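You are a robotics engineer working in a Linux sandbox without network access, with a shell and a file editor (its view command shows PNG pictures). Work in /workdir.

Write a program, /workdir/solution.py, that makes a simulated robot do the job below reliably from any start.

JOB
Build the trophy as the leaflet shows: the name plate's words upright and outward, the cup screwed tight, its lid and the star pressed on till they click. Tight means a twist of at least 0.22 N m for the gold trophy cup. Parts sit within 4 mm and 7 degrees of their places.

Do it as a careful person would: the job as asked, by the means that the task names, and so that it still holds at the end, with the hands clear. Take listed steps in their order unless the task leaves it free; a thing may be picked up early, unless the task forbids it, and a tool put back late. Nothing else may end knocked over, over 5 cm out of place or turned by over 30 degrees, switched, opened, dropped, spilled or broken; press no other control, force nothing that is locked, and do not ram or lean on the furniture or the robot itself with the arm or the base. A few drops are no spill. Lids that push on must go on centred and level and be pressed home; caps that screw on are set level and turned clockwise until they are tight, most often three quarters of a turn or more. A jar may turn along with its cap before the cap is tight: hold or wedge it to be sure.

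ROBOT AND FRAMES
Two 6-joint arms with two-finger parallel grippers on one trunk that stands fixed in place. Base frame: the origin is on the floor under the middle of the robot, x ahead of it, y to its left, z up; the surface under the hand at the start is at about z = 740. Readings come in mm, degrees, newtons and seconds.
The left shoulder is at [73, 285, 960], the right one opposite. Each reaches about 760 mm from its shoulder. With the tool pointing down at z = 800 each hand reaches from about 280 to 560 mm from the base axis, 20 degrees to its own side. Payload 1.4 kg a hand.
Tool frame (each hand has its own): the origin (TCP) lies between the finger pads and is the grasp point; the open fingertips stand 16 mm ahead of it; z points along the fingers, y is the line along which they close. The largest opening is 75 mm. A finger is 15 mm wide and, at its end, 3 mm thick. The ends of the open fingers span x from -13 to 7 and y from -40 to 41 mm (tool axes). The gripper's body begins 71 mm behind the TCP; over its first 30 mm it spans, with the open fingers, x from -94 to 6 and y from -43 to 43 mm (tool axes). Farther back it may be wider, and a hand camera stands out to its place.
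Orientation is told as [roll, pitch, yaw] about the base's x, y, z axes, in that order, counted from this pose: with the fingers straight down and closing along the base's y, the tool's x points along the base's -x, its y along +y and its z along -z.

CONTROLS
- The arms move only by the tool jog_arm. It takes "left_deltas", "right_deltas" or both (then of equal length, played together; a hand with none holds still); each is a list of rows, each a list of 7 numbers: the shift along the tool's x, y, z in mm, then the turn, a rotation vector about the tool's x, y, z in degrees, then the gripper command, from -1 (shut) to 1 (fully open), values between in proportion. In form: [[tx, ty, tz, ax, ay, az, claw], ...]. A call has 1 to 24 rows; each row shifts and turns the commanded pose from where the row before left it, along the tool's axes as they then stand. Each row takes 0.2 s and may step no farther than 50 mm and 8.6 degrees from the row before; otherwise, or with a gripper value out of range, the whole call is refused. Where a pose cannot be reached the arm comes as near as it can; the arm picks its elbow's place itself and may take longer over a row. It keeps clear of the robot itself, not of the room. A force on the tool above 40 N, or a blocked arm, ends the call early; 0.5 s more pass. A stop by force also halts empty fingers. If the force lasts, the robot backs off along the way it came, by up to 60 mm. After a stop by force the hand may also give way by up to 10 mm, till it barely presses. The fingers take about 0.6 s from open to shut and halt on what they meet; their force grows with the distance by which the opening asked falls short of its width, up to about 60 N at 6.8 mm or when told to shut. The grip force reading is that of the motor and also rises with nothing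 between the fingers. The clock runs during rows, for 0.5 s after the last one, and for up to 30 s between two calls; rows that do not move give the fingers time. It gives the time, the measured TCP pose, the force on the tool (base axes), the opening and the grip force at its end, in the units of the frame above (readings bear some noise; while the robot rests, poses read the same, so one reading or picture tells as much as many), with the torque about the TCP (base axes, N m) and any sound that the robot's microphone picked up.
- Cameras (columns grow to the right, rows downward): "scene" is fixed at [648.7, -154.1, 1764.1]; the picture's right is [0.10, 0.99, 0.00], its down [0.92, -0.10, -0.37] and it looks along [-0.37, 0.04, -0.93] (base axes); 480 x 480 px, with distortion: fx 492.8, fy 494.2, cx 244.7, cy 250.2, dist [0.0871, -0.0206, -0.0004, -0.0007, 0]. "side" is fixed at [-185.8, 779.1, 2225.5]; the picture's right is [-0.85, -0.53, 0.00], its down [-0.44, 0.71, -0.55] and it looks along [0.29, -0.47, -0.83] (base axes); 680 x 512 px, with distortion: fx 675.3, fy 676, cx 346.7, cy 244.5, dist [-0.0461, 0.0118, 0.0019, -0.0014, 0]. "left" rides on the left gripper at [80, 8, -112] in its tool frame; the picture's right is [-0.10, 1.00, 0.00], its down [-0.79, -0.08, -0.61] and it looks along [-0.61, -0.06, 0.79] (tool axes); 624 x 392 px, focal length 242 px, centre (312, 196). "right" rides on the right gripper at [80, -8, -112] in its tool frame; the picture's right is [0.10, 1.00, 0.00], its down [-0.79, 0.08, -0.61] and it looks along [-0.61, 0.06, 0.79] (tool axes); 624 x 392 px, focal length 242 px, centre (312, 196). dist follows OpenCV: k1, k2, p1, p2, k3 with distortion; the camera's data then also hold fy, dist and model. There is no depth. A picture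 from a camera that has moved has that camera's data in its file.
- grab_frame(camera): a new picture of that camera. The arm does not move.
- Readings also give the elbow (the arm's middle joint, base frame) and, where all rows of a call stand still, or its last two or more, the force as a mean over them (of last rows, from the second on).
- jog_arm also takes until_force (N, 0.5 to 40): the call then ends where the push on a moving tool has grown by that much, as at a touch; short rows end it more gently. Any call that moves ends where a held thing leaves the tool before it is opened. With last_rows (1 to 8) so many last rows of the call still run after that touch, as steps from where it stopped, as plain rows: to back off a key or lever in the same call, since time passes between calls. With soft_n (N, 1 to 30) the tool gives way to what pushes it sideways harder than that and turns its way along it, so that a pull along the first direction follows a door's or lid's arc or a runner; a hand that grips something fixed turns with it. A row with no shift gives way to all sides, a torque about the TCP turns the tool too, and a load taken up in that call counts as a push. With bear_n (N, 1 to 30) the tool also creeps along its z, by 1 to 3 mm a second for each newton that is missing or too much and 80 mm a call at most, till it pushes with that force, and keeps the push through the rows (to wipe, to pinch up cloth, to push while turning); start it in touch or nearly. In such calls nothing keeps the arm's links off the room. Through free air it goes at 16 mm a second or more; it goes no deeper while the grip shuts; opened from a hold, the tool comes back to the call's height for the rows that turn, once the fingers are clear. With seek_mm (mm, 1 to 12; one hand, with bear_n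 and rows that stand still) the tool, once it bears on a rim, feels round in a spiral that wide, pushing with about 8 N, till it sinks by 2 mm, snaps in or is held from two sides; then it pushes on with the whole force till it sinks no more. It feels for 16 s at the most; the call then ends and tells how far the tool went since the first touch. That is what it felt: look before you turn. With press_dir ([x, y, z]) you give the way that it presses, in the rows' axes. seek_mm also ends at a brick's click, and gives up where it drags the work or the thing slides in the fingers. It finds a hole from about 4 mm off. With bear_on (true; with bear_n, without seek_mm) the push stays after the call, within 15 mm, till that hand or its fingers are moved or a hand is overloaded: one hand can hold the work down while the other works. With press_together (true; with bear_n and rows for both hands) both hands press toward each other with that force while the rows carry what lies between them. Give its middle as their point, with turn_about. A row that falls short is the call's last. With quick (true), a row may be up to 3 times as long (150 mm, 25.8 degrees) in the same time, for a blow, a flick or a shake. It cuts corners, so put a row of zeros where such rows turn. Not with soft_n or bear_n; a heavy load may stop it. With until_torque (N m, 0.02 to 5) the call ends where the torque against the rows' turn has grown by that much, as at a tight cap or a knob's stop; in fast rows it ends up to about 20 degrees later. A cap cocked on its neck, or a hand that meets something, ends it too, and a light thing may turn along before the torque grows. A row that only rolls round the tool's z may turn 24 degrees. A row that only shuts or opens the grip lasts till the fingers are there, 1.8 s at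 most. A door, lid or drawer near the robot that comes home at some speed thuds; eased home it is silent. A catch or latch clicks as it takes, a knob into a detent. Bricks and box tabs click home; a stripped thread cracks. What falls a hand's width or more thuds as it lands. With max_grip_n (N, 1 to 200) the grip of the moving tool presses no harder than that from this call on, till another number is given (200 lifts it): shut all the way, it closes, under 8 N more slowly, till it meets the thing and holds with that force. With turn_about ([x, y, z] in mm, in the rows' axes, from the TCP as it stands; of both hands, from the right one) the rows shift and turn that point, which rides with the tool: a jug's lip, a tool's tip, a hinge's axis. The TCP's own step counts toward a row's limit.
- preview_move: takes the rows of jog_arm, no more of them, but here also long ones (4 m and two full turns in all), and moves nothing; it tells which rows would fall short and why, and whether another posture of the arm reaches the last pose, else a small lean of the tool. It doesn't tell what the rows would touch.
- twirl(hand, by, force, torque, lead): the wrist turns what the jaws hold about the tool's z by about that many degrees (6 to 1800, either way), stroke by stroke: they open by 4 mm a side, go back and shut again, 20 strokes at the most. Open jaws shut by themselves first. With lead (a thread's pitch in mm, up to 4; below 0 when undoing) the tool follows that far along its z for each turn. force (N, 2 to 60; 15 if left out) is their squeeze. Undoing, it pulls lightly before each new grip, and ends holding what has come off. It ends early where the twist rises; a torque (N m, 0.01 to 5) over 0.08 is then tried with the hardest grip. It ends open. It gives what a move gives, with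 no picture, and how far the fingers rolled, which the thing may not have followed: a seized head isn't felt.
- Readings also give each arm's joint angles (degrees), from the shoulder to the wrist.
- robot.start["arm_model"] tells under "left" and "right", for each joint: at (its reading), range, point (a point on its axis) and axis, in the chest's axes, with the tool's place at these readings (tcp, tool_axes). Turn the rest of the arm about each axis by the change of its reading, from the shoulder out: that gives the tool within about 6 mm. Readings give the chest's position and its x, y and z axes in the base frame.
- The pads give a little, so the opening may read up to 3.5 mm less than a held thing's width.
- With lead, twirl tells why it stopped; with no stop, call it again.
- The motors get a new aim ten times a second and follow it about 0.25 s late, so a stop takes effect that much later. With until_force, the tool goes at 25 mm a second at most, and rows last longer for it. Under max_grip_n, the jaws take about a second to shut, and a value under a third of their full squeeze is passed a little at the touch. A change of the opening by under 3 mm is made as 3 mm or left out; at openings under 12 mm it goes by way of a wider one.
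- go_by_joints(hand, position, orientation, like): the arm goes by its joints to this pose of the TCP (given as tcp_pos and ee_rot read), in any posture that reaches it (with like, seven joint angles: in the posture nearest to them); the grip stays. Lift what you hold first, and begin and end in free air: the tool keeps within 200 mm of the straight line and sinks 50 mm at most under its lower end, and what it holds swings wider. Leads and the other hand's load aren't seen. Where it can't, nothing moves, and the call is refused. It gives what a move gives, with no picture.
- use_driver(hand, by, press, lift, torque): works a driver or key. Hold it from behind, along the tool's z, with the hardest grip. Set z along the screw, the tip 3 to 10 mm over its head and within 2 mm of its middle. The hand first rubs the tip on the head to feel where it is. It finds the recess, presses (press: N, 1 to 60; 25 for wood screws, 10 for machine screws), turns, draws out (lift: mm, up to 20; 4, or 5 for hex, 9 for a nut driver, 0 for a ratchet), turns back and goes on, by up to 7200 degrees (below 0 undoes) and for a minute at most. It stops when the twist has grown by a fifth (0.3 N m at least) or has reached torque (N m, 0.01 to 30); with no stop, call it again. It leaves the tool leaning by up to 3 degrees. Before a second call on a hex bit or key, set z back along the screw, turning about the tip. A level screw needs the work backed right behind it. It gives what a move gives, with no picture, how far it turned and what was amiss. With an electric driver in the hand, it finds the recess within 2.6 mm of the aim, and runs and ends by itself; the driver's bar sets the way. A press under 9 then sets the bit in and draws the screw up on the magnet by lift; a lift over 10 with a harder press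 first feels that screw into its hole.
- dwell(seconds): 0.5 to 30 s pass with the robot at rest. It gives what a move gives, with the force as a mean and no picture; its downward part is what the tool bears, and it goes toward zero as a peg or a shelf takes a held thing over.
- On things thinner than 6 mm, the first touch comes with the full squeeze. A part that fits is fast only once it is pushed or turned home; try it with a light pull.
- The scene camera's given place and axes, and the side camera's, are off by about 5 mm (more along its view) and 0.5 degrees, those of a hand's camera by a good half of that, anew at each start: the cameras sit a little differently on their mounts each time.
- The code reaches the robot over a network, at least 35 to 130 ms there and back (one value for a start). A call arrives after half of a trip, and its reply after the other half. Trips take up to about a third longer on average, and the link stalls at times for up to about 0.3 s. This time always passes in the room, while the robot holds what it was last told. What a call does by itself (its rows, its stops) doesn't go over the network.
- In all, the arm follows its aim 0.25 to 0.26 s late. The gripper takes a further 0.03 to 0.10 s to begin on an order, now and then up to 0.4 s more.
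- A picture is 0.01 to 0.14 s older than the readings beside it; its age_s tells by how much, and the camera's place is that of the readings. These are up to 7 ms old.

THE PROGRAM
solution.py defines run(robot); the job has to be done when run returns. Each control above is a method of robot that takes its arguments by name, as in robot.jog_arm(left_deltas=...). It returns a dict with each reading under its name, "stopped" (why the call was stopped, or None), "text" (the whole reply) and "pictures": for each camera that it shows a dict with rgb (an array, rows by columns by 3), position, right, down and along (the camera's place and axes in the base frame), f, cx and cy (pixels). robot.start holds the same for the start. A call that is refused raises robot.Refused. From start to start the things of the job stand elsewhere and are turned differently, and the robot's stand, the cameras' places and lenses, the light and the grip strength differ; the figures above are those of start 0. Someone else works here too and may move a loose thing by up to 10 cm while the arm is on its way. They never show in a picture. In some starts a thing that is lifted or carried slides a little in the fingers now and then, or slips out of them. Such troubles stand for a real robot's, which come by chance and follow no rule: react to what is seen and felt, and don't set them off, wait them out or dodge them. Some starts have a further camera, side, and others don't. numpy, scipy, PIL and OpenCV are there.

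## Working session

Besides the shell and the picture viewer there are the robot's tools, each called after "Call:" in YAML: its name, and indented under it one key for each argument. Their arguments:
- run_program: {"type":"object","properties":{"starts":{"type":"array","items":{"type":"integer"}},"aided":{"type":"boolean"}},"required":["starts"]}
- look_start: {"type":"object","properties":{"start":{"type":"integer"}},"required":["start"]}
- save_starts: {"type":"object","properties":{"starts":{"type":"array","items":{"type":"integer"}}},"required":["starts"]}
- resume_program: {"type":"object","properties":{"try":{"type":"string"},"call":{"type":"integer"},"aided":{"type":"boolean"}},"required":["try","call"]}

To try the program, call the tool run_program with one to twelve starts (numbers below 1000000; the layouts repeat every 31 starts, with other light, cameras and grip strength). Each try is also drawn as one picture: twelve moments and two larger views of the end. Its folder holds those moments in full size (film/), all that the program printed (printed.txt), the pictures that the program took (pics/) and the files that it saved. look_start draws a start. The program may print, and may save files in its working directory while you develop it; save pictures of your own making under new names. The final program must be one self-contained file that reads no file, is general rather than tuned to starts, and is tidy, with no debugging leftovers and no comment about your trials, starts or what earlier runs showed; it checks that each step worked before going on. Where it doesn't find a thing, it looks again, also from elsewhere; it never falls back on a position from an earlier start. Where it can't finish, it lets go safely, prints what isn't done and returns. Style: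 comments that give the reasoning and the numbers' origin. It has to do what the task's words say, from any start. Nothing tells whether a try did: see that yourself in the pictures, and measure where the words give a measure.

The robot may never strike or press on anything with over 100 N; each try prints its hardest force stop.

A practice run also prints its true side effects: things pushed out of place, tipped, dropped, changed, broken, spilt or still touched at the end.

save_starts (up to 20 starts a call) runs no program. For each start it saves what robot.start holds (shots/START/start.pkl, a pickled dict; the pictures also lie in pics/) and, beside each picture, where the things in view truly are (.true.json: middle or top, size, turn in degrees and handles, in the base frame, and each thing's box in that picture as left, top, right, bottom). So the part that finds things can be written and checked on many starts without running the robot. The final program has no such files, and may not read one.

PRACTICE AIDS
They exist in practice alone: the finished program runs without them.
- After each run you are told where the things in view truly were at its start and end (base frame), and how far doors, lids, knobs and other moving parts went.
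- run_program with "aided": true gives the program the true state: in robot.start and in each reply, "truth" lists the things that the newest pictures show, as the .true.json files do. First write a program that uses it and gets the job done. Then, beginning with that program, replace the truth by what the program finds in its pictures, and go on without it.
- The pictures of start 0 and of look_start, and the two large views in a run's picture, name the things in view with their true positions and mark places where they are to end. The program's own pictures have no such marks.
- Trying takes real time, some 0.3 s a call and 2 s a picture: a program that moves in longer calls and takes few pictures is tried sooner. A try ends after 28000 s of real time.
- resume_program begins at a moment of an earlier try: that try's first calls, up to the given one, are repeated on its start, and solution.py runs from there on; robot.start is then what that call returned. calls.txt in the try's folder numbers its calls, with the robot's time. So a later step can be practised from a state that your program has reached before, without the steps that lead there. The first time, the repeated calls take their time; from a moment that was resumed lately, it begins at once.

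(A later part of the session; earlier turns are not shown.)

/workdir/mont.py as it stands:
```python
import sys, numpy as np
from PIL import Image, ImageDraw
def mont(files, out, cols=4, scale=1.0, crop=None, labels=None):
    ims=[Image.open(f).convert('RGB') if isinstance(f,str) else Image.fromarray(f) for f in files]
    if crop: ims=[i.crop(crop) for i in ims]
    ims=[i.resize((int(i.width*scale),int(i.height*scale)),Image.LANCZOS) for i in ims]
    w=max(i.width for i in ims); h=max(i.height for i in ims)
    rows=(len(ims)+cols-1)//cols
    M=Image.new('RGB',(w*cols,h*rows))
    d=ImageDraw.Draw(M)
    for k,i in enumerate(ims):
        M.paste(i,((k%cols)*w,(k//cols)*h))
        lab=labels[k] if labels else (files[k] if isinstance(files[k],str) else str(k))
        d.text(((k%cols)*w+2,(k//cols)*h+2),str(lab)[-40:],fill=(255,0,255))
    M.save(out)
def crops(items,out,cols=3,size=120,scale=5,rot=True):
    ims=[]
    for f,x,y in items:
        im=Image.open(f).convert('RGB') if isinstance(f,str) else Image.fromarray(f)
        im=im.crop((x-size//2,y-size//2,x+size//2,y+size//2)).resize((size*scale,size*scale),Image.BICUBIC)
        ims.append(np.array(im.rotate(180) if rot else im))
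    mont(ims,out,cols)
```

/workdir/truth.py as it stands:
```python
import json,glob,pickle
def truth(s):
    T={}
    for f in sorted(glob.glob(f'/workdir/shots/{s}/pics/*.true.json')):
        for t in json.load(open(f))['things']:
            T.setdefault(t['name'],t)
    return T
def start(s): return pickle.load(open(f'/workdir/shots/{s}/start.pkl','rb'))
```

```bash
cd /workdir; cat src/d_view.py src/e_find.py; cat lab.py; cat show.sh
```

```text
# ---------------------------------------------------------------------------------------------
# Pictures: colour classes, and the fit of a model's edges.
# ---------------------------------------------------------------------------------------------

UNSEEN = 5                                      # class of the pixels that the hand itself covers


def camera_pose(picture):
    axes = np.c_[picture['right'], picture['down'], picture['along']]
    return shift(picture['position']) @ twist(Rotation.from_matrix(axes).as_rotvec(degrees=True))


class View:
    """A picture without distortion, and the pose that its camera is taken to have."""

    def __init__(self, picture, table_hue=None):
        self.f, self.centre = picture['f'], np.array([picture['cx'], picture['cy']]) - 0.5
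        self.pose, self.cover, self.reading = camera_pose(picture), Model(), None
        rgb = picture['rgb']
        if 'dist' in picture:
            ideal = np.array([[self.f, 0, self.centre[0]], [0, self.f, self.centre[1]], [0, 0, 1]])
            lens = ideal.copy()
            lens[1, 1] = picture['fy']
            rgb = cv2.undistort(rgb, lens, np.array(picture['dist']), None, ideal)
        self.rgb, self.size = rgb.astype(np.float32), np.array(rgb.shape[1::-1])
        # Log ratios of the channels are the same in light and shade. Counted from the table's own
        # ratios, they don't depend on a camera's colour cast either.
        log = np.log(cv2.GaussianBlur(self.rgb, (0, 0), 0.7) + 8)
        hue = log[..., 1:2] - log[..., ::2]
        if table_hue is None:
            table_hue = np.median(hue[(hue[..., 0] > 0) & (hue.sum(2) > 0.27) & (log.mean(2) > 4)], axis=0)
        self.table_hue = table_hue
        over_red, over_blue = np.moveaxis(hue - table_hue, 2, 0)
        self.labels = np.select(
            [(abs(over_red) < 0.075) & (abs(over_blue) < 0.13) & (log.mean(2) > 3.6),
             (over_red < -0.65) & (over_blue < -0.5 * over_red - 0.3),
             (over_blue < -0.5) & (over_red > 0.1),
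             over_blue - 0.7 * over_red > 0.26],
            [GREEN, RED, BLUE, GOLD], GREY).astype(np.uint8)
        # Edges are looked for in brightness and, with more weight, in hue: shadows have none.
        log = np.log(self.rgb + 20)
        self.tones = np.dstack([log.mean(2), 2 * (log[..., 1] - log[..., 0]), 1.2 * (log[..., 1] - log[..., 2])])

    def posed(self, pose):
        """The same picture, in a frame in which its camera has that pose."""
        view = copy.copy(self)
        view.pose, view.cover = pose, self.cover.moved(pose @ inverse(self.pose))
        return view

    def pixels(self, points):
        P = carry(inverse(self.pose), points)
        return P[..., :2] / np.maximum(P[..., 2:], 1e-3) * self.f + self.centre

    def shows(self, pixels, border=3):
        return ((pixels > border) & (pixels < self.size - 1 - border)).all(-1)

    def rays(self, pixels):
        flat = (np.asarray(pixels) - self.centre) / self.f
        ways = np.concatenate([flat, np.ones_like(flat[..., :1])], -1) @ self.pose[:3, :3].T
        return ways / norm(ways, axis=-1, keepdims=True)

    def on_level(self, pixels, z):
        ways = self.rays(pixels)
        return place(self.pose) + ways * (z - self.pose[2, 3]) / np.minimum(ways[..., 2:], -1e-3)

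    def paint(self, model, canvas, corner=(0, 0), colour=None):
        """Draws the model's pieces, the farthest first, in their colour classes."""
        patches = [(piece.colour, carry(T, P)) for piece, T in model.pieces for P in piece.patches]
        for own, P in sorted(patches, key=lambda patch: -norm(patch[1].mean(0) - place(self.pose))):
            outline = cv2.convexHull(np.clip((self.pixels(P) - corner) * 8, -3e4, 3e4).astype(np.int32))
            cv2.fillConvexPoly(canvas, outline, int(own if colour is None else colour), shift=3)
        return canvas

    def blobs(self, colours):
        """Middle (pixels), area and long axis of each patch of these colour classes."""
        mask = cv2.morphologyEx(np.isin(self.labels, colours).astype(np.uint8), cv2.MORPH_OPEN, np.ones((3, 3)))
        found = []
        for outline in cv2.findContours(mask, cv2.RETR_CCOMP, cv2.CHAIN_APPROX_NONE)[0]:
            m = cv2.moments(outline)
            if m['m00'] > 15 and cv2.contourArea(outline, oriented=True) < 0:
                slope = 0.5 * np.arctan2(2 * m['mu11'], m['mu20'] - m['mu02'])
                found.append((np.array([m['m10'], m['m01']]) / m['m00'], m['m00'] + len(outline) / 2,
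                              np.array([np.cos(slope), np.sin(slope)])))
        return found

    def likeness(self, model):
        """0 to 1: the overlap of the model's colours with the picture's, close around the model."""
        uv = self.pixels(model.points)
        low, high = np.maximum(uv.min(0) - 6, 0).astype(int), np.minimum(uv.max(0) + 7, self.size).astype(int)
        if (high - low < 8).any():
            return 0.0
        seen = self.labels[low[1]:high[1], low[0]:high[0]]
        drawn = self.paint(model, np.zeros(seen.shape, np.uint8), low)
        near = (cv2.dilate(drawn, np.ones((9, 9))) > 0) & (seen != UNSEEN)
        pairs = [(drawn > 0, seen > 0)] + [(drawn == c, seen == c) for c in {p.colour for p, _ in model.pieces}]
        if (near & (drawn > 0)).sum() < 40:
            return 0.0
        return np.mean([((a & b & near).sum() + 5) / (((a | b) & near).sum() + 5) for a, b in pairs])

    def contour(self, model, T, cover):
        """The edges of the model at pose T that show in this picture, about 2.5 pixels apart."""
        eye = carry(inverse(T), place(self.pose))
        E = model.edges(eye, 2.5 * norm(eye - model.middle) / self.f)
        E = E[self.shows(self.pixels(carry(T, E[:, :3])))]
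        return E[~cover.hides(carry(T, E[:, :3]), place(self.pose))]

    def normals(self, E, T):
        points = carry(T, E[:, :3])
        uv = self.pixels(points)
        along = self.pixels(points + 0.2 * E[:, 3:6] @ T[:3, :3].T) - uv
        return points, uv, along[:, ::-1] * [-1, 1] / (norm(along, axis=1, keepdims=True) + 1e-9)

    def profiles(self, image, uv, normals, steps):
        """The image across each edge point, as a mean over three pixels along the edge."""
        grid = uv[:, None] + normals[:, None] * steps[:, None]
        along = normals[:, None, ::-1] * [-1, 1]
        return np.mean([cv2.remap(image, (grid + k * along).astype(np.float32), None, cv2.INTER_CUBIC,
                                  borderMode=cv2.BORDER_REPLICATE) for k in (-1, 0, 1)], axis=0)

    def nearest_edges(self, uv, normals, reach):
        """Offset of the likeliest edge along each normal, and its strength from 0 to 1."""
        steps = np.arange(-reach - 2, reach + 2.01, 0.5)
        slope, plain = (norm(P[:, 2:] - P[:, :-2], axis=2) for P in
                        (self.profiles(image, uv, normals, steps) for image in (self.tones, self.rgb)))
        steps, rows = steps[1:-1], np.arange(len(uv))
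        peak = (slope[:, 2:-2] >= slope[:, 1:-3]) & (slope[:, 2:-2] > slope[:, 3:-1])
        merit = peak * np.minimum(slope, 0.2 + 0.2 * slope)[:, 2:-2] * np.exp(-(steps[2:-2] / reach) ** 2)
        k = merit.argmax(1) + 2
        strength = np.clip((slope[rows, k] - 0.03) / 0.1, 0, 1) * peak[rows, k - 2]
        # The logarithm shifts an edge to its dark side, so its exact place is taken from plain values.
        k += np.argmax([plain[rows, k + d] for d in (-1, 0, 1)], axis=0) - 1
        a, b, c = (plain[rows, k + d] for d in (-1, 0, 1))
        return steps[k] + np.clip(0.25 * (a - c) / np.minimum(a - 2 * b + c, -1e-6), -0.25, 0.25), strength

    def best_shift(self, uv, normals, weights, reach):
        """The shift in whole pixels that lays the most edge points on edges of their own direction."""
        low = np.floor(uv.min(0)) - reach - 3
        size = (np.ceil(uv.max(0)) + reach + 4 - low).astype(int)
        tones = cv2.warpAffine(self.tones, np.c_[np.eye(2), -low], tuple(size), borderMode=cv2.BORDER_REPLICATE)
        gy, gx = np.gradient(cv2.GaussianBlur(tones, (0, 0), 0.8), axis=(0, 1))
        xx, xy, yy = (gx * gx).sum(2), (gx * gy).sum(2), (gy * gy).sum(2)
        shifts = np.mgrid[-reach:reach + 1, -reach:reach + 1].reshape(2, -1).T
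        u, v = np.moveaxis(np.round(uv - low).astype(int) + shifts[:, None], 2, 0)
        nx, ny = normals.T
        across = np.maximum(nx * nx * xx[v, u] + 2 * nx * ny * xy[v, u] + ny * ny * yy[v, u], 0)
        response = np.sqrt(across) - np.sqrt(np.maximum(xx[v, u] + yy[v, u] - across, 0))
        merit = np.tanh(np.maximum(response, 0) / 0.08) @ weights
        return shifts[np.argmax(merit * (1 - 0.15 * (norm(shifts, axis=1) / reach) ** 2))]

    def fit(self, model, guess, spread, reach=0, cover=None):
        """Fits the model's edges to the picture's.

        spread: how far the guess may be off, as three shifts of the model's middle and three
        turns about it. reach: pixels to search for the whole model first. Returns a Fit.
        """
        cover = self.cover if cover is None else self.cover + cover
        prior = np.diag(1 / np.square(np.asarray(spread, float)))
        pivot, T, state = carry(guess, model.middle), guess, np.zeros(6)
        for band in ([0] if reach else []) + [4, 3, 2, 2, 1.5, 1.5]:
            if band in (0, 4, 2):
                E = self.contour(model, T, cover)
                if len(E) < 12:
                    return Fit(guess, 0.0, np.zeros((6, 6)))
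            points, uv, normals = self.normals(E, T)
            if band:
                offsets, strength = self.nearest_edges(uv, normals, band)
            else:
                offsets, strength = normals @ self.best_shift(uv, normals, E[:, 6], reach), 1.0
            P = carry(inverse(self.pose), points)
            slope = np.c_[normals, -(normals * P[:, :2]).sum(1) / P[:, 2]] * self.f / P[:, 2:] @ self.pose[:3, :3].T
            J = np.c_[slope, np.radians(np.cross(points - pivot - state[:3], slope))]
            step = np.zeros(6)
            for _ in range(4):
                # Neighbouring points share their errors, so each counts as if it were off by a pixel.
                weights = E[:, 6] * strength / (1 + ((offsets - J @ step) / (band / 3 or 99)) ** 2)
                information = J.T @ (J * weights[:, None])
                step = np.linalg.solve(information + prior, J.T @ (weights * offsets) - prior @ state)
            state += step
            T = shift(state[:3]) @ about(pivot, twist(state[3:])) @ guess
        support = np.average(strength * np.exp(-((offsets - J @ step) / 0.9) ** 2), weights=E[:, 6])
        return Fit(T, support, information)


class Fit:
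    """A fitted pose, the share of edges that bear it out, and the fit's information matrix."""

    def __init__(self, pose, support, information):
        self.pose, self.support, self.information = pose, support, information


# ---------------------------------------------------------------------------------------------
# Finding things on the table, and measuring the arms' errors by them.
# ---------------------------------------------------------------------------------------------

KIT = ('base', 'rack', 'drum', 'dish', 'column', 'top', 'stem', 'cup', 'lid', 'star')
ROUND = KIT[2:-1]
STANDING = (10, 10, 10, 0.02, 0.02, 0.02)       # spreads for View.fit: a round part on the table
TURNED = (10, 10, 10, 0.02, 0.02, 10)           # the same for a thing whose heading shows
SYMMETRY = {'base': 4, 'rack': 2, 'stand': 2, 'star': 5}      # headings with nearly the same outline


def merit(view, model, fit):
    """0 to 1: how well edges and colours together bear a fit out."""
    return np.sqrt(fit.support * view.likeness(model.moved(fit.pose)))


def sightings(view, name, model):
    """Tries the thing on every patch of its colour. Returns (merit, pose) pairs."""
    rest, folds = resting(name), SYMMETRY.get(name, 0)
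    # The first piece is a thing's body; a half-built trophy is best told by its blue column.
    body = Model(model.pieces[0], *(pair for pair in model.pieces[1:] if pair[0].colour == BLUE)).moved(rest)
    patch = Model(body.pieces[-1])
    found = []
    for middle, area, long_axis in view.blobs([patch.pieces[0][0].colour]):
        spot = view.on_level(middle, TABLE + patch.middle[2]) - patch.middle * Z
        if norm(spot - place(view.pose)) > 1600:
            continue
        yaws = np.arange(0, 360 / folds, 12) if folds else [0]
        if folds == 2:
            yaws = [heading(np.subtract(*view.on_level([middle + long_axis, middle], TABLE)))]
        guesses = [shift(spot) @ turn(Z, yaw) for yaw in yaws]
        outline = cv2.convexHull(view.pixels(carry(guesses[0], patch.points)).astype(np.float32))
        if not 0.3 < area / max(cv2.contourArea(outline), 1) < 1.8:
            continue
        guess = max(guesses, key=lambda T: view.likeness(body.moved(T)))
        if view.likeness(body.moved(guess)) < 0.35:
            continue
        spread = TURNED if folds else STANDING
        fit = view.fit(body if folds else model, guess, spread, 7)
        if folds:
            poses = [fit.pose @ turn(Z, 360 * k / folds) @ rest for k in range(folds)]
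            fits = [view.fit(model, T, spread) for T in poses]
            fit = max(fits, key=lambda f: merit(view, model, f))
        found.append((merit(view, model, fit), on_table(view, model, fit.pose, rest)))
    return found


def on_table(view, model, T, rest):
    """Slides a fitted pose along the line of sight till the thing rests on the table."""
    way = carry(T, model.middle) - place(view.pose)
    return shift(way * (TABLE + rest[2, 3] - T[2, 3]) / way[2]) @ T


def identify(seen, taken=()):
    """The pose of each thing, by vote over its sightings (name: list). No two share a spot, nor one of those taken."""
    names, spots, votes = list(seen), list(taken), []
    for name in names:
        for score, T in seen[name]:
            middle = carry(T, MODELS[name].middle)[:2]
            k = next((k for k, spot in enumerate(spots) if norm(spot - middle) < 25), len(spots))
            if score > 0.5 and k >= len(taken):
                spots += [middle] * (k == len(spots))
                votes.append((name, k, score ** 4, T))
    tally = np.zeros((len(names), len(spots)))
    for name, k, weight, _ in votes:
        tally[names.index(name), k] += weight
    poses = {}
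    for row, k in zip(*linear_sum_assignment(-tally)):
        own = [(weight, T) for name, spot, weight, T in votes if (name, spot) == (names[row], k)]
        if tally[row, k] > 0.4:
            poses[names[row]] = max((T for _, T in own), key=lambda T: sum(
                weight * np.exp(-norm(place(T) - place(U)) / 5 - norm(rotvec(T @ inverse(U))) / 10) for weight, U in own))
    return poses


class Rig:
    """Where an arm's tool and camera truly are, given the joint angles that it reads.

    The errors are six joint offsets, a shift of the shoulder, a shift of the tool and a turn of
    the camera. Their spreads follow the job sheet: 2 to 6 degrees, mostly in the wrist.
    """

    SPREAD = np.r_[1.5, 1.5, 1.5, 5, 3, 3, [15] * 3, [0.5] * 3, [0.3] * 3]
    SAG = np.array([0, 0.4, 0.3, 0.9, 2.4, 0]) / 300    # degrees per mm of the hand's lever, measured

    def __init__(self, side):
        self.side, self.mount, self.errors = side, MOUNTS[side], np.zeros(len(self.SPREAD))

    def sag(self, q):
        tool, places, axes = chain(self.side, q)
        weight_at = place(tool @ shift(-44, 0, -90))
        return self.SAG * (np.cross(axes, weight_at[..., None, :] - places) @ -Z)

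    def tool(self, q, errors=None):
        e = self.errors if errors is None else errors
        return shift(e[6:9]) @ chain(self.side, q + e[:6] + self.sag(q))[0] @ shift(e[9:12])

    def joints(self, T):
        e = self.errors
        q = solve_joints(self.side, shift(-e[6:9]) @ T @ shift(-e[9:12])) - e[:6]
        return q - self.sag(q - self.sag(q))

    def camera(self, q, errors=None):
        e = self.errors if errors is None else errors
        return self.tool(q, e) @ twist(e[12:]) @ self.mount

    def measure_mount(self, views):
        """The open fingers show where the camera sits (about 3 mm and 0.3 degrees off its drawing)."""
        views = [view.posed(MOUNTS[self.side]) for view in views]
        for view in views:
            view.cover = PALM
        poses = np.array([view.fit(fingers(75), np.eye(4), [3] * 3 + [0.3] * 3, 14).pose for view in views])
        self.mount = inverse(shift(np.median(place(poses), 0)) @ twist(np.median(rotvec(poses), 0))) @ MOUNTS[self.side]


def adjust(rigs, marks, spread, pictures, tolerance):
    """One robust step of bundle adjustment on the rigs' errors and the marks' places.

    marks: (present places, expected places); spread: of the expected ones, per axis.
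    pictures: (rig, joint angles, [(mark's index, its place in the camera frame, covariance)]).
    Each picture is also allowed its own 1 mm and 0.15 degrees, for sag and play in the joints.
    """
    places, expected = marks
    n = len(Rig.SPREAD)
    state = np.concatenate([rig.errors for rig in rigs] + [(places - expected).ravel()])
    H = np.diag(1 / np.concatenate([Rig.SPREAD] * len(rigs) + [spread] * len(places)) ** 2.0)
    g = -H @ state
    for rig, q, seen in pictures:
        if not seen:
            continue
        index, points, covariances = (np.array(column) for column in zip(*seen))
        C, first = rig.camera(q), n * rigs.index(rig)
        world = carry(C, points)
        misfit = world - places[index]
        J = np.zeros((len(seen), 3, len(state)))
        for k, nudge in enumerate(np.eye(n) * 0.01):
            J[:, :, first + k] = (carry(rig.camera(q, rig.errors + nudge), points) - world) / 0.01
        play = np.vstack([np.c_[np.eye(3), np.radians(0.15) * np.cross(np.eye(3), p - place(C))] for p in world])
        S = play @ play.T
        for k, covariance in enumerate(C[:3, :3] @ covariances @ C[:3, :3].T):
            rows = slice(3 * k, 3 * k + 3)
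            J[k, :, n * len(rigs) + 3 * index[k]:][:, :3] = -np.eye(3)
            distance = misfit[k] @ np.linalg.solve(covariance + tolerance ** 2 * np.eye(3), misfit[k])
            S[rows, rows] += covariance * (1 + distance) ** 2
        J = J.reshape(-1, len(state))
        weighted = np.linalg.solve(S, J).T
        H, g = H + weighted @ J, g - weighted @ misfit.ravel()
    step = np.linalg.solve(H, g)
    for k, rig in enumerate(rigs):
        rig.errors = rig.errors + step[n * k:n * k + n]
    places += step[n * len(rigs):].reshape(-1, 3)


def small_blobs(view):
    """Middles (pixels) of the patches that have the size of a part, from the stem to the base."""
    found = []
    for middle, area, _ in view.blobs([GREY, GOLD, RED, BLUE]):
        distance = norm(view.on_level(middle, TABLE) - place(view.pose))
        if 300 < area * (distance / view.f) ** 2 < 20000 and distance < 1600:
            found.append(middle)
    return np.reshape(found, (-1, 2))


def align_roughly(rig, views, marks):
    """Brings a hand's pictures into line with the marks that the fixed camera has found."""
    pairs = [(view, small_blobs(view)) for view in views]
    pairs = [(view, view.posed(np.eye(4)).rays(blobs)) for view, blobs in pairs if len(blobs)]
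    wrists = np.mgrid[-10:10.1:2, -8:8.1:2, -8:8.1:2].reshape(3, -1).T
    score = np.zeros(len(wrists))
    for view, rays in pairs:
        C = inverse(rig.camera(view.reading + np.c_[0 * wrists, wrists]))
        ways = marks @ C[:, :3, :3].transpose(0, 2, 1) + place(C)[:, None]
        cosines = (ways / norm(ways, axis=2, keepdims=True) @ rays.T).max(1)
        score += np.exp((cosines - 1) / np.radians(2.5) ** 2).sum(1)
    rig.errors[3:6] += wrists[score.argmax()]
    places = marks.copy()
    for tolerance in (20, 20, 15, 10, 7, 5, 5):
        pictures = []
        for view, rays in pairs:
            ways = carry(inverse(rig.camera(view.reading)), places)
            nearest = (ways / norm(ways, axis=1, keepdims=True) @ rays.T).argmax(0)
            pictures.append((rig, view.reading, [(k, ray * norm(ways[k]), 16 * np.eye(3) + 1e5 * np.outer(ray, ray))
                                                 for k, ray in zip(nearest, rays)]))
        adjust([rig], (places, marks), [6, 6, 10], pictures, tolerance)


def calibrate(surveys, poses):
    """Refines the rigs and the things' poses by the edges in all pictures; surveys: {rig: views}."""
    names = list(poses)
    expected = np.array([carry(poses[name], MODELS[name].middle) for name in names])
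    places = expected.copy()
    for reach in (8, 3):
        pictures, turns = [], {name: [0.0] for name in names}
        for rig, views in surveys.items():
            for view in views:
                view, seen = view.posed(rig.camera(view.reading)), []
                for k, name in enumerate(names):
                    model, R = MODELS[name], view.pose[:3, :3]
                    others = sum((MODELS[other].moved(poses[other]) for other in names if other != name and
                                  norm(place(poses[other]) - places[k]) < 150), Model())
                    fit = view.fit(model, poses[name], TURNED if name in SYMMETRY else STANDING, reach, others)
                    if merit(view, model, fit) > 0.55:
                        point = carry(inverse(view.pose) @ fit.pose, model.middle)
                        # Blur may make a small thing look a few percent larger or smaller: nearer or farther.
                        covariance = R.T @ np.linalg.inv(fit.information[:3, :3] + 1e-4 * np.eye(3)) @ R
                        seen.append((k, point, covariance + 0.04 ** 2 * np.outer(point, point) + 0.1 * np.eye(3)))
                        turns[name].append(rotvec(fit.pose @ inverse(poses[name]))[2])
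                pictures.append((rig, view.reading, seen))
        for tolerance in (6, 3, 2, 2):
            adjust(list(surveys), (places, expected), [50, 50, 0.3], pictures, tolerance)
        for k, name in enumerate(names):
            T = turn(Z, np.median(turns[name])) @ poses[name]
            poses[name] = shift((places[k] - carry(T, MODELS[name].middle)) * [1, 1, 0]) @ T
    return pictures
import pickle,sys,glob,time,os
for f in sorted(glob.glob('/workdir/src/[a-y]_*.py')): exec(compile(open(f).read(),f,'exec'))
from mont import mont,crops
from truth import truth,start
np.set_printoptions(precision=2,suppress=True,linewidth=170)
PAL=np.array([[0,90,0],[200,200,200],[255,200,0],[255,0,0],[0,0,255],[0,0,0]],np.uint8)
def tcp(r,h): return shift(r[h+'_tcp_pos'])@twist(Rotation.from_euler('xyz',r[h+'_ee_rot'],degrees=True).as_rotvec(degrees=True))@DOWN
def overlay(view,items,scale=3,crop=None,gamma=.8):
    im=cv2.resize((255*(view.rgb/255)**gamma).astype(np.uint8),None,fx=scale,fy=scale,interpolation=cv2.INTER_CUBIC)
    for model,T in items:
        E=view.contour(model,T,view.cover)
        if not len(E): continue
        for u,w in zip((view.pixels(carry(T,E[:,:3]))+.5)*scale-.5,E[:,6]):
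            x,y=int(round(u[0])),int(round(u[1])); im[max(y-(scale>3),0):y+1,max(x-(scale>3),0):x+1]=(255,0,255) if w>.6 else (0,255,255)
    if crop is not None:
        x,y,r=crop; x=np.clip(x,0,view.size[0]); y=np.clip(y,0,view.size[1]); im=np.pad(im,((r*scale,)*2,(r*scale,)*2,(0,0)))[int(y)*scale:(int(y)+2*r)*scale,int(x)*scale:(int(x)+2*r)*scale]
    return np.ascontiguousarray(im)
def load(run): return pickle.load(open(f'/workdir/runs/{run}/log.pkl','rb'))
SIDE={'left':1,'right':-1}
TN={'trophy base':'base','parts stand':'rack','white marble drum':'drum','gold column dish':'dish','blue column':'column','silver column top':'top','gold cup stem':'stem','gold trophy cup':'cup','gold cup lid':'lid','red star':'star','silver name plate':'plate'}
def logview(e,rig=None,hue=None):
    h=e['hand']; v=View(e['g']['pictures'][h],hue); v.reading=solve_joints(SIDE[h],tcp(e['r'],h)); v.opening=e['r'][h+'_opening']; v.pose=tcp(e['r'],h)@MOUNTS[SIDE[h]]
    if rig is not None:
        v.pose=rig.camera(v.reading); v.cover=(fingers(v.opening,1)+PALM).moved(v.pose@inverse(rig.mount)); v.paint(v.cover,v.labels,colour=UNSEEN)
    return v
def compare(poses,T):
    A=[];B=[];N=[]
    for n,t in T.items():
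        if TN.get(n) in poses:
            k=TN[n]; m=MODELS['stand' if k=='rack' else k].middle; A.append(carry(poses[k],m)[:2]); B.append(t['centre'][:2]); N.append((k,t))
    A=np.array(A);B=np.array(B); a,b=A-A.mean(0),B-B.mean(0); th=np.degrees(np.arctan2((a[:,0]*b[:,1]-a[:,1]*b[:,0]).sum(),(a*b).sum())); e=a@turn(Z,th)[:2,:2].T-b
    print('  frame',A.mean(0)-B.mean(0),round(th,2),'missing',set(KIT)-set(poses),' '.join(f"{k}:{norm(x):.1f}"+(f"/{wrap(heading(poses[k][:3,0])+th-t['yaw']):.0f}" if k in SYMMETRY else '') for (k,t),x in zip(N,e)))
def offline(D,pick):
    L=[e for e in D['log'] if e['hand'] in SIDE]; sv={}; sc=View(D['start']['pictures']['scene']); marks=sc.on_level(small_blobs(sc),TABLE+12)
    for h in SIDE:
        es=pick([e for e in L if e['hand']==h]); rig=Rig(SIDE[h]); vs=[logview(e) for e in es]; hue=np.median([v.table_hue for v in vs],0); rig.hue=hue
        rig.measure_mount(vs[:5]); sv[rig]=[logview(e,rig,hue) for e in es]; align_roughly(rig,sv[rig],marks); print(h,len(es),len(marks),place(rig.mount),rig.errors)
    t=time.time(); poses=identify([v.posed(rig.camera(v.reading)) for rig in sv for v in sv[rig]],KIT); print('identify',time.time()-t)
    T={t['name']:t for t in D['start']['truth']}
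    for e in D['log']: T.update({t['name']:t for t in e['g']['truth']})
    compare(poses,T); t=time.time(); pics=calibrate(sv,poses); print('calibrate',time.time()-t,sum(len(p[2]) for p in pics)); compare(poses,T)
    for rig in sv: print(rig.errors)
    return sv,poses,pics
def getcal(s):
    cal,poses=pickle.load(open(f'/workdir/tmp/cal{s}.pkl','rb')); rigs={}
    for s,e,m,hue in cal: r=Rig(s); r.errors[:len(e)]=e; r.mount,r.hue=m,hue; rigs[s]=r
    return rigs,poses
class FakeRobot:
    class Refused(Exception): pass
    def __init__(s,start): s.start=start
def fake(s):
    """Job with true poses for layout s, both arms parked, table = generous"""
    b=Job(FakeRobot(start(s))); T={TN[k]:v for k,v in truth(s).items() if k in TN}
    for k,t in T.items():
        if k=='plate': continue
        P=shift(*t['centre'][:2],TABLE)@turn(Z,t['yaw'])
        b.enter({k:P@STAR_LYING if k=='star' else P})
    for a in b.arms:
        H=facing(a.side, polar(a.side, 22*a.side, 270, 1070), 25); a.link.reply=dict(a.link.reply); b.link.reply[a.name+'_tcp_pos']=place(H); b.link.reply[a.name+'_ee_rot']=Rotation.from_matrix((H@inverse(DOWN))[:3,:3]).as_euler('xyz',degrees=True)
    st=start(s); vs=[View(st['pictures']['scene'])]*2
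    b.room.chart(vs)
    return b,T
def saved(run,call=None):
    D=load(run); st=D['states'][call] if call else D['end']; s=int(run.split('start')[1]); b=Job(FakeRobot(start(s%31)))
    b.built=st['built'] if isinstance(st['built'],dict) else {n:SEATS[n] for n in st['built']}; b.room.walls,b.room.boards,b.room.table=st['maps']
    for a,d in zip(b.arms,st['arms']):
        d=dict(d); a.rig.errors=d.pop('errors'); a.rig.mount=d.pop('mount'); a.__dict__.update(d)
        H=chain(a.side,a.command)[0]; b.link.reply=dict(b.link.reply); b.link.reply[a.name+'_tcp_pos']=place(H); b.link.reply[a.name+'_ee_rot']=Rotation.from_matrix((H@inverse(DOWN))[:3,:3]).as_euler('xyz',degrees=True)
    for n,p in st['poses'].items(): b.note(n,p)
    return b,D
def chartim(b,k=3):
    r=b.room; im=np.zeros((110,180,3),np.uint8); im[...,1]=np.clip(r.table*.5+80*(r.table>0),0,255); im[...,0]=200*(r.walls<0); im[...,2]=255*(r.boards<0)
    im=cv2.resize(im,None,fx=k,fy=k,interpolation=cv2.INTER_NEAREST)
    for n,ps in r.posts.items():
        for x,y,rad,top in ps: cv2.circle(im,(int((y+905)/10*k),int((x+5)/10*k)),int(rad/10*k),(255,255,255),1)
    for s in (1,-1): cv2.circle(im,(int((300*s+905)/10*k),6*k),30*k,(128,128,128),1)
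    return im[:90*k,10*k:170*k].copy()
def lview(b,e):
    """View of a log entry, posed by the run's final calibration"""
    arm=next(a for a in b.arms if a.name==e['cam']); v=View(e['g']['pictures'][e['cam']],arm.table_hue); v.reading=e['q']; v.pose=arm.rig.camera(e['q'])
    v.cover=(fingers(e['r'][arm.name+'_opening'],1)+PALM).moved(v.pose@inverse(arm.rig.mount)); v.paint(v.cover,v.labels,colour=UNSEEN); v.tool=v.pose@inverse(arm.rig.mount); v.arm=arm
    return v
def hands(D): return [e for e in D['log'] if e['cam']!='scene']
grep -v "call [0-9]* \[" /workdir/runs/$1/dbg.txt | sed 's/  */ /g; s/\[ /[/g; s/ \]/]/g' | cut -c1-170
```

```bash
cd /workdir; ls runs | tail -30
```

```text
028_start9
029_start3
029_start4
029_start8
030_start3
030_start4
030_start8
031_start3
031_start4
031_start8
032_start0
032_start3
032_start4
032_start8
033_start0
034_start4
034_start8
035_start4
035_start8
036_start3
036_start4
036_start8
037_start8
038_start8
039_start8
040_start8
041_start0
041_start1
041_start2
041_start8
```

```bash
cd /workdir; cat runs/041_start*/dbg.txt | grep -E " hold " | awk '{n=$3; s[n]=s[n]" "$4"/"$5} END{for(k in s) print k, s[k]}'; echo; cat runs/041_start*/dbg.txt | grep -E " sight " | awk '{n=$3; s[n]=s[n]" "$4"/"$5} END{for(k in s) print k, s[k]}' | cut -c1-900; ./show.sh 041_start8 | grep -n "lid pressed" ; sed -n 1,60p src/b_shapes.py | head -5
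```

```text
star  0.73/0.77 0.74/0.77 0.71/0.74 0.73/0.75 0.68/0.73 0.69/0.73 0.58/0.65 0.64/0.58 0.65/0.58 0.55/0.58 0.6/0.55 0.56/0.52
column  0.77/0.81 0.76/0.81 0.79/0.82 0.76/0.72 0.72/0.8 0.72/0.79 0.75/0.81 0.74/0.8 0.75/0.82 0.68/0.75 0.73/0.79 0.72/0.79 0.71/0.73
dish  0.71/0.83 0.68/0.81 0.66/0.79 0.75/0.84 0.69/0.81 0.69/0.81
drum  0.78/0.87 0.75/0.86 0.74/0.85 0.78/0.88 0.78/0.88 0.73/0.85 0.68/0.82 0.68/0.82 0.67/0.79 0.7/0.82 0.61/0.75 0.69/0.81 0.71/0.82 0.61/0.75 0.69/0.8 0.68/0.8 0.61/0.76 0.7/0.81 0.69/0.81 0.6/0.75 0.7/0.81 0.66/0.79 0.61/0.75 0.82/0.9 0.78/0.86 0.8/0.87
base  0.4/0.55 0.45/0.57 0.4/0.59 0.42/0.59 0.47/0.55 0.46/0.55 0.51/0.61 0.55/0.65
lid  0.8/0.86 0.86/0.83 0.86/0.83 0.92/0.93 0.85/0.85 0.84/0.85
plate  0.77/0.71 0.75/0.14 0.78/0.12 0.85/0.69 0.71/0.64 0.91/0.53 0.76/0.59 0.87/0.5 0.73/0.59 0.91/0.52 0.75/0.6 0.72/0.6 0.69/0.58 0.91/0.53 0.64/0.55 0.89/0.7 0.84/0.64 0.64/0.32 0.75/0.67 0.81/0.42 0.88/0.31
cup  0.82/0.89 0.84/0.88 0.85/0.88 0.91/0.93 0.87/0.91 0.86/0.9
top  0.85/0.87 0.86/0.85 0.86/0.85 0.86/0.88 0.81/0.84 0.81/0.84
stem  0.84/0.9 0.84/0.89 0.82/0.88 0.83/0.9 0.86/0.9 0.87/0.9 0.88/0.89 0.85/0.9 0.87/0.9

star  0.81/0.75 0.81/0.79 0.73/0.75 0.74/0.75 0.68/0.69 0.67/0.62 0.72/0.74 0.74/0.75 0.66/0.68 0.73/0.69 0.68/0.7 0.68/0.61 0.66/0.68 0.74/0.64 0.72/0.63 0.75/0.63 0.76/0.65 0.72/0.64 0.12/0.0 0.25/0.16 0.7/0.71 0.13/0.0 0.18/0.0 0.7/0.71 0.14/0.0 0.15/0.0 0.72/0.71 0.12/0.0 0.16/0.0 0.7/0.7 0.11/0.0 0.15/0.0 0.7/0.7 0.84/0.73 0.54/0.61 0.82/0.81 0.25/0.17 0.33/0.0 0.0/0.0 0.0/0.0 0.0/0.0 0.0/0.01 0.64/0.67
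column  0.86/0.84 0.37/0.54 0.44/0.57 0.41/0.56 0.42/0.59 0.41/0.58 0.23/0.0 0.23/0.0 0.67/0.76 0.22/0.0 0.22/0.0 0.69/0.77 0.25/0.0 0.25/0.0 0.66/0.76 0.25/0.0 0.25/0.0 0.68/0.77 0.24/0.0 0.24/0.0 0.7/0.78 0.72/0.79 0.7/0.78 0.69/0.76
stand  0.93/0.75 0.92/0.74 0.91/0.74 0.92/0.74 0.91/0.74 0.95/0.76 0.96/0.76 0.95/0.76 0.96/0.77 0.96/0.77 0.88/0.72 0.88/0.72 0.88/0.72 0.88/0.71 0.87/0.71 0.56/0.57 0.72/0.66 0.8/0.69 0.97/0.75 0.97/0.75 0.97/0.75 0.97/0.75 0.97/0.75
dish  0.74/0.84 0.0/0.0 0.0/0.0 0.0/0.0 0.0/0.0 0.0/0.0 0.0/0.0 0.24/0.0 0.24/0.0 0.74/0.82 0.0/0.0 0.0/0.0 0.0/0.0 0.0/0.0 0.0/0.0 0.0/0.0 0.23/0.0 0.23/0.0 0.78/0.85 0.0/0.0 0.0/0.0 0.0/0.0 0.0/0.0 0.0/0.0 0.0/0.0 0.23/0.0 0.23/0.0 0.79/0.86 0.0/0.0 0.0/0.0 0.0/0.0 0.0/0.0 0.0/0.0 0.0/0.0 0.16/0.0 0.16/0.0 0.75/0.83 0.0/0.0 0.0/0.0 0.0/0.0 0.0/0.0 0.0/0.0 0.0/0.0 0.19/0.0 0.2/0.0 0.78/0.85 0.77/0.86 0.77/0.85 0.76/0.85 0.8/0.87 0.75/0.84 0.71/0.82
drum  0.84/0.89 0.85/0.88 0.84/0.88 0.87/0.89 0.85/0.88 0.87/0.89 0.85/0.9 0.8/0.88 0.76/0.85 0.82/0.88
base  0.65/0.73 0.71/0.77 0.73/0.77 0.73/0.76 0.82/0.73 0.79/0.74 0.75/0.71 0.76/0.72 0.77/0.72 0.78/0.72 0.76/0.61 0.74/0.79 0.75/0.79 0.73/0.79 0.73/0.68 0.74/0.68 0.74/0.68 0.72/0.62 0.76/0.68 0.74/0.67 0.73/0.57 0.74/0.68 0.75/0.68 0.73/0.66 0.72/0.68 0.7/0.68 0.69/0.67 0.7/0.68 0.69/0.67 0.71/0.68 0.72/0.68 0.69/0.67 0.71/0.68 0.69/0.67 0.62/0.63 0.74/0.69 0.75/0.68 0.73/0.69 0.72/0.68 0.73/0.69 0.55/0.68 0.58/0.64 0.71/0.68 0.71/0.68 0.6/0.65 0.87/0.79 0.09/0.12 0.15/0.22 0.2/0.28 0.18/0.27 0.18/0.12 0.84/0.73 0.42/0.35 0.43/0.44 0.16/0.0 0.13/0.0 0.82/0.73 0.12/0.0 0.15/0.0 0.83/0.74 0.17/0.0 0.13/0.0 0.84/0.74 0.16/0.0 0.12/0.0 0.84/0.73 0.74/0.72 0.74/0.72 0.8/0.77 0.76/0.71 0.62/0.62 0.58/0.61 0.59/0.62 0.0/0.0 0.0/0.0 0.0/0.0 0.0/0.0 0.0/0.0 0.0/0.0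 0.72/0.0 0.72/0.0 0.25/0.32 0.25/0.32 0.0/0.0 0.0/0.0 0.0/0.0 0.0/0.0 0.0/0.0 0.0/0.0 0.69/0.0 0.69/0.0 0.27/0.32 0.27/0.32 0.0/0
lid  0.79/0.86 0.86/0.88 0.87/0.88 0.86/0.88 0.85/0.88 0.85/0.87 0.84/0.87 0.83/0.85 0.82/0.85 0.83/0.85 0.82/0.85 0.61/0.75 0.85/0.88 0.92/0.93
plate  0.84/0.83 0.75/0.74 0.73/0.72 0.87/0.82
cup  0.87/0.9 0.9/0.92 0.91/0.93 0.88/0.91 0.92/0.93 0.91/0.93 0.77/0.84 0.75/0.82 0.77/0.84 0.76/0.83 0.75/0.83 0.86/0.88 0.74/0.82 0.88/0.91
top  0.79/0.85 0.85/0.89 0.85/0.9 0.84/0.88 0.83/0.89 0.85/0.89 0.73/0.79 0.73/0.79 0.72/0.79 0.72/0.78 0.73/0.79 0.76/0.84 0.9/0.91
stem  0.89/0.92 0.9/0.91 0.85/0.88 0.89/0.91 0.89/0.9 0.88/0.9 0.86/0.88 0.81/0.85 0.83/0.86 0.84/0.86 0.85/0.87 0.82/0.87 0.83/0.89
294:[646] -- lid pressed on call 646 clock 1064.9 cpu 82


# ---------------------------------------------------------------------------------------------
# Shapes. Each piece tells what lies inside it, which edges it offers to an eye (points,
# tangents, weights) and which point sets make up its outline.
```

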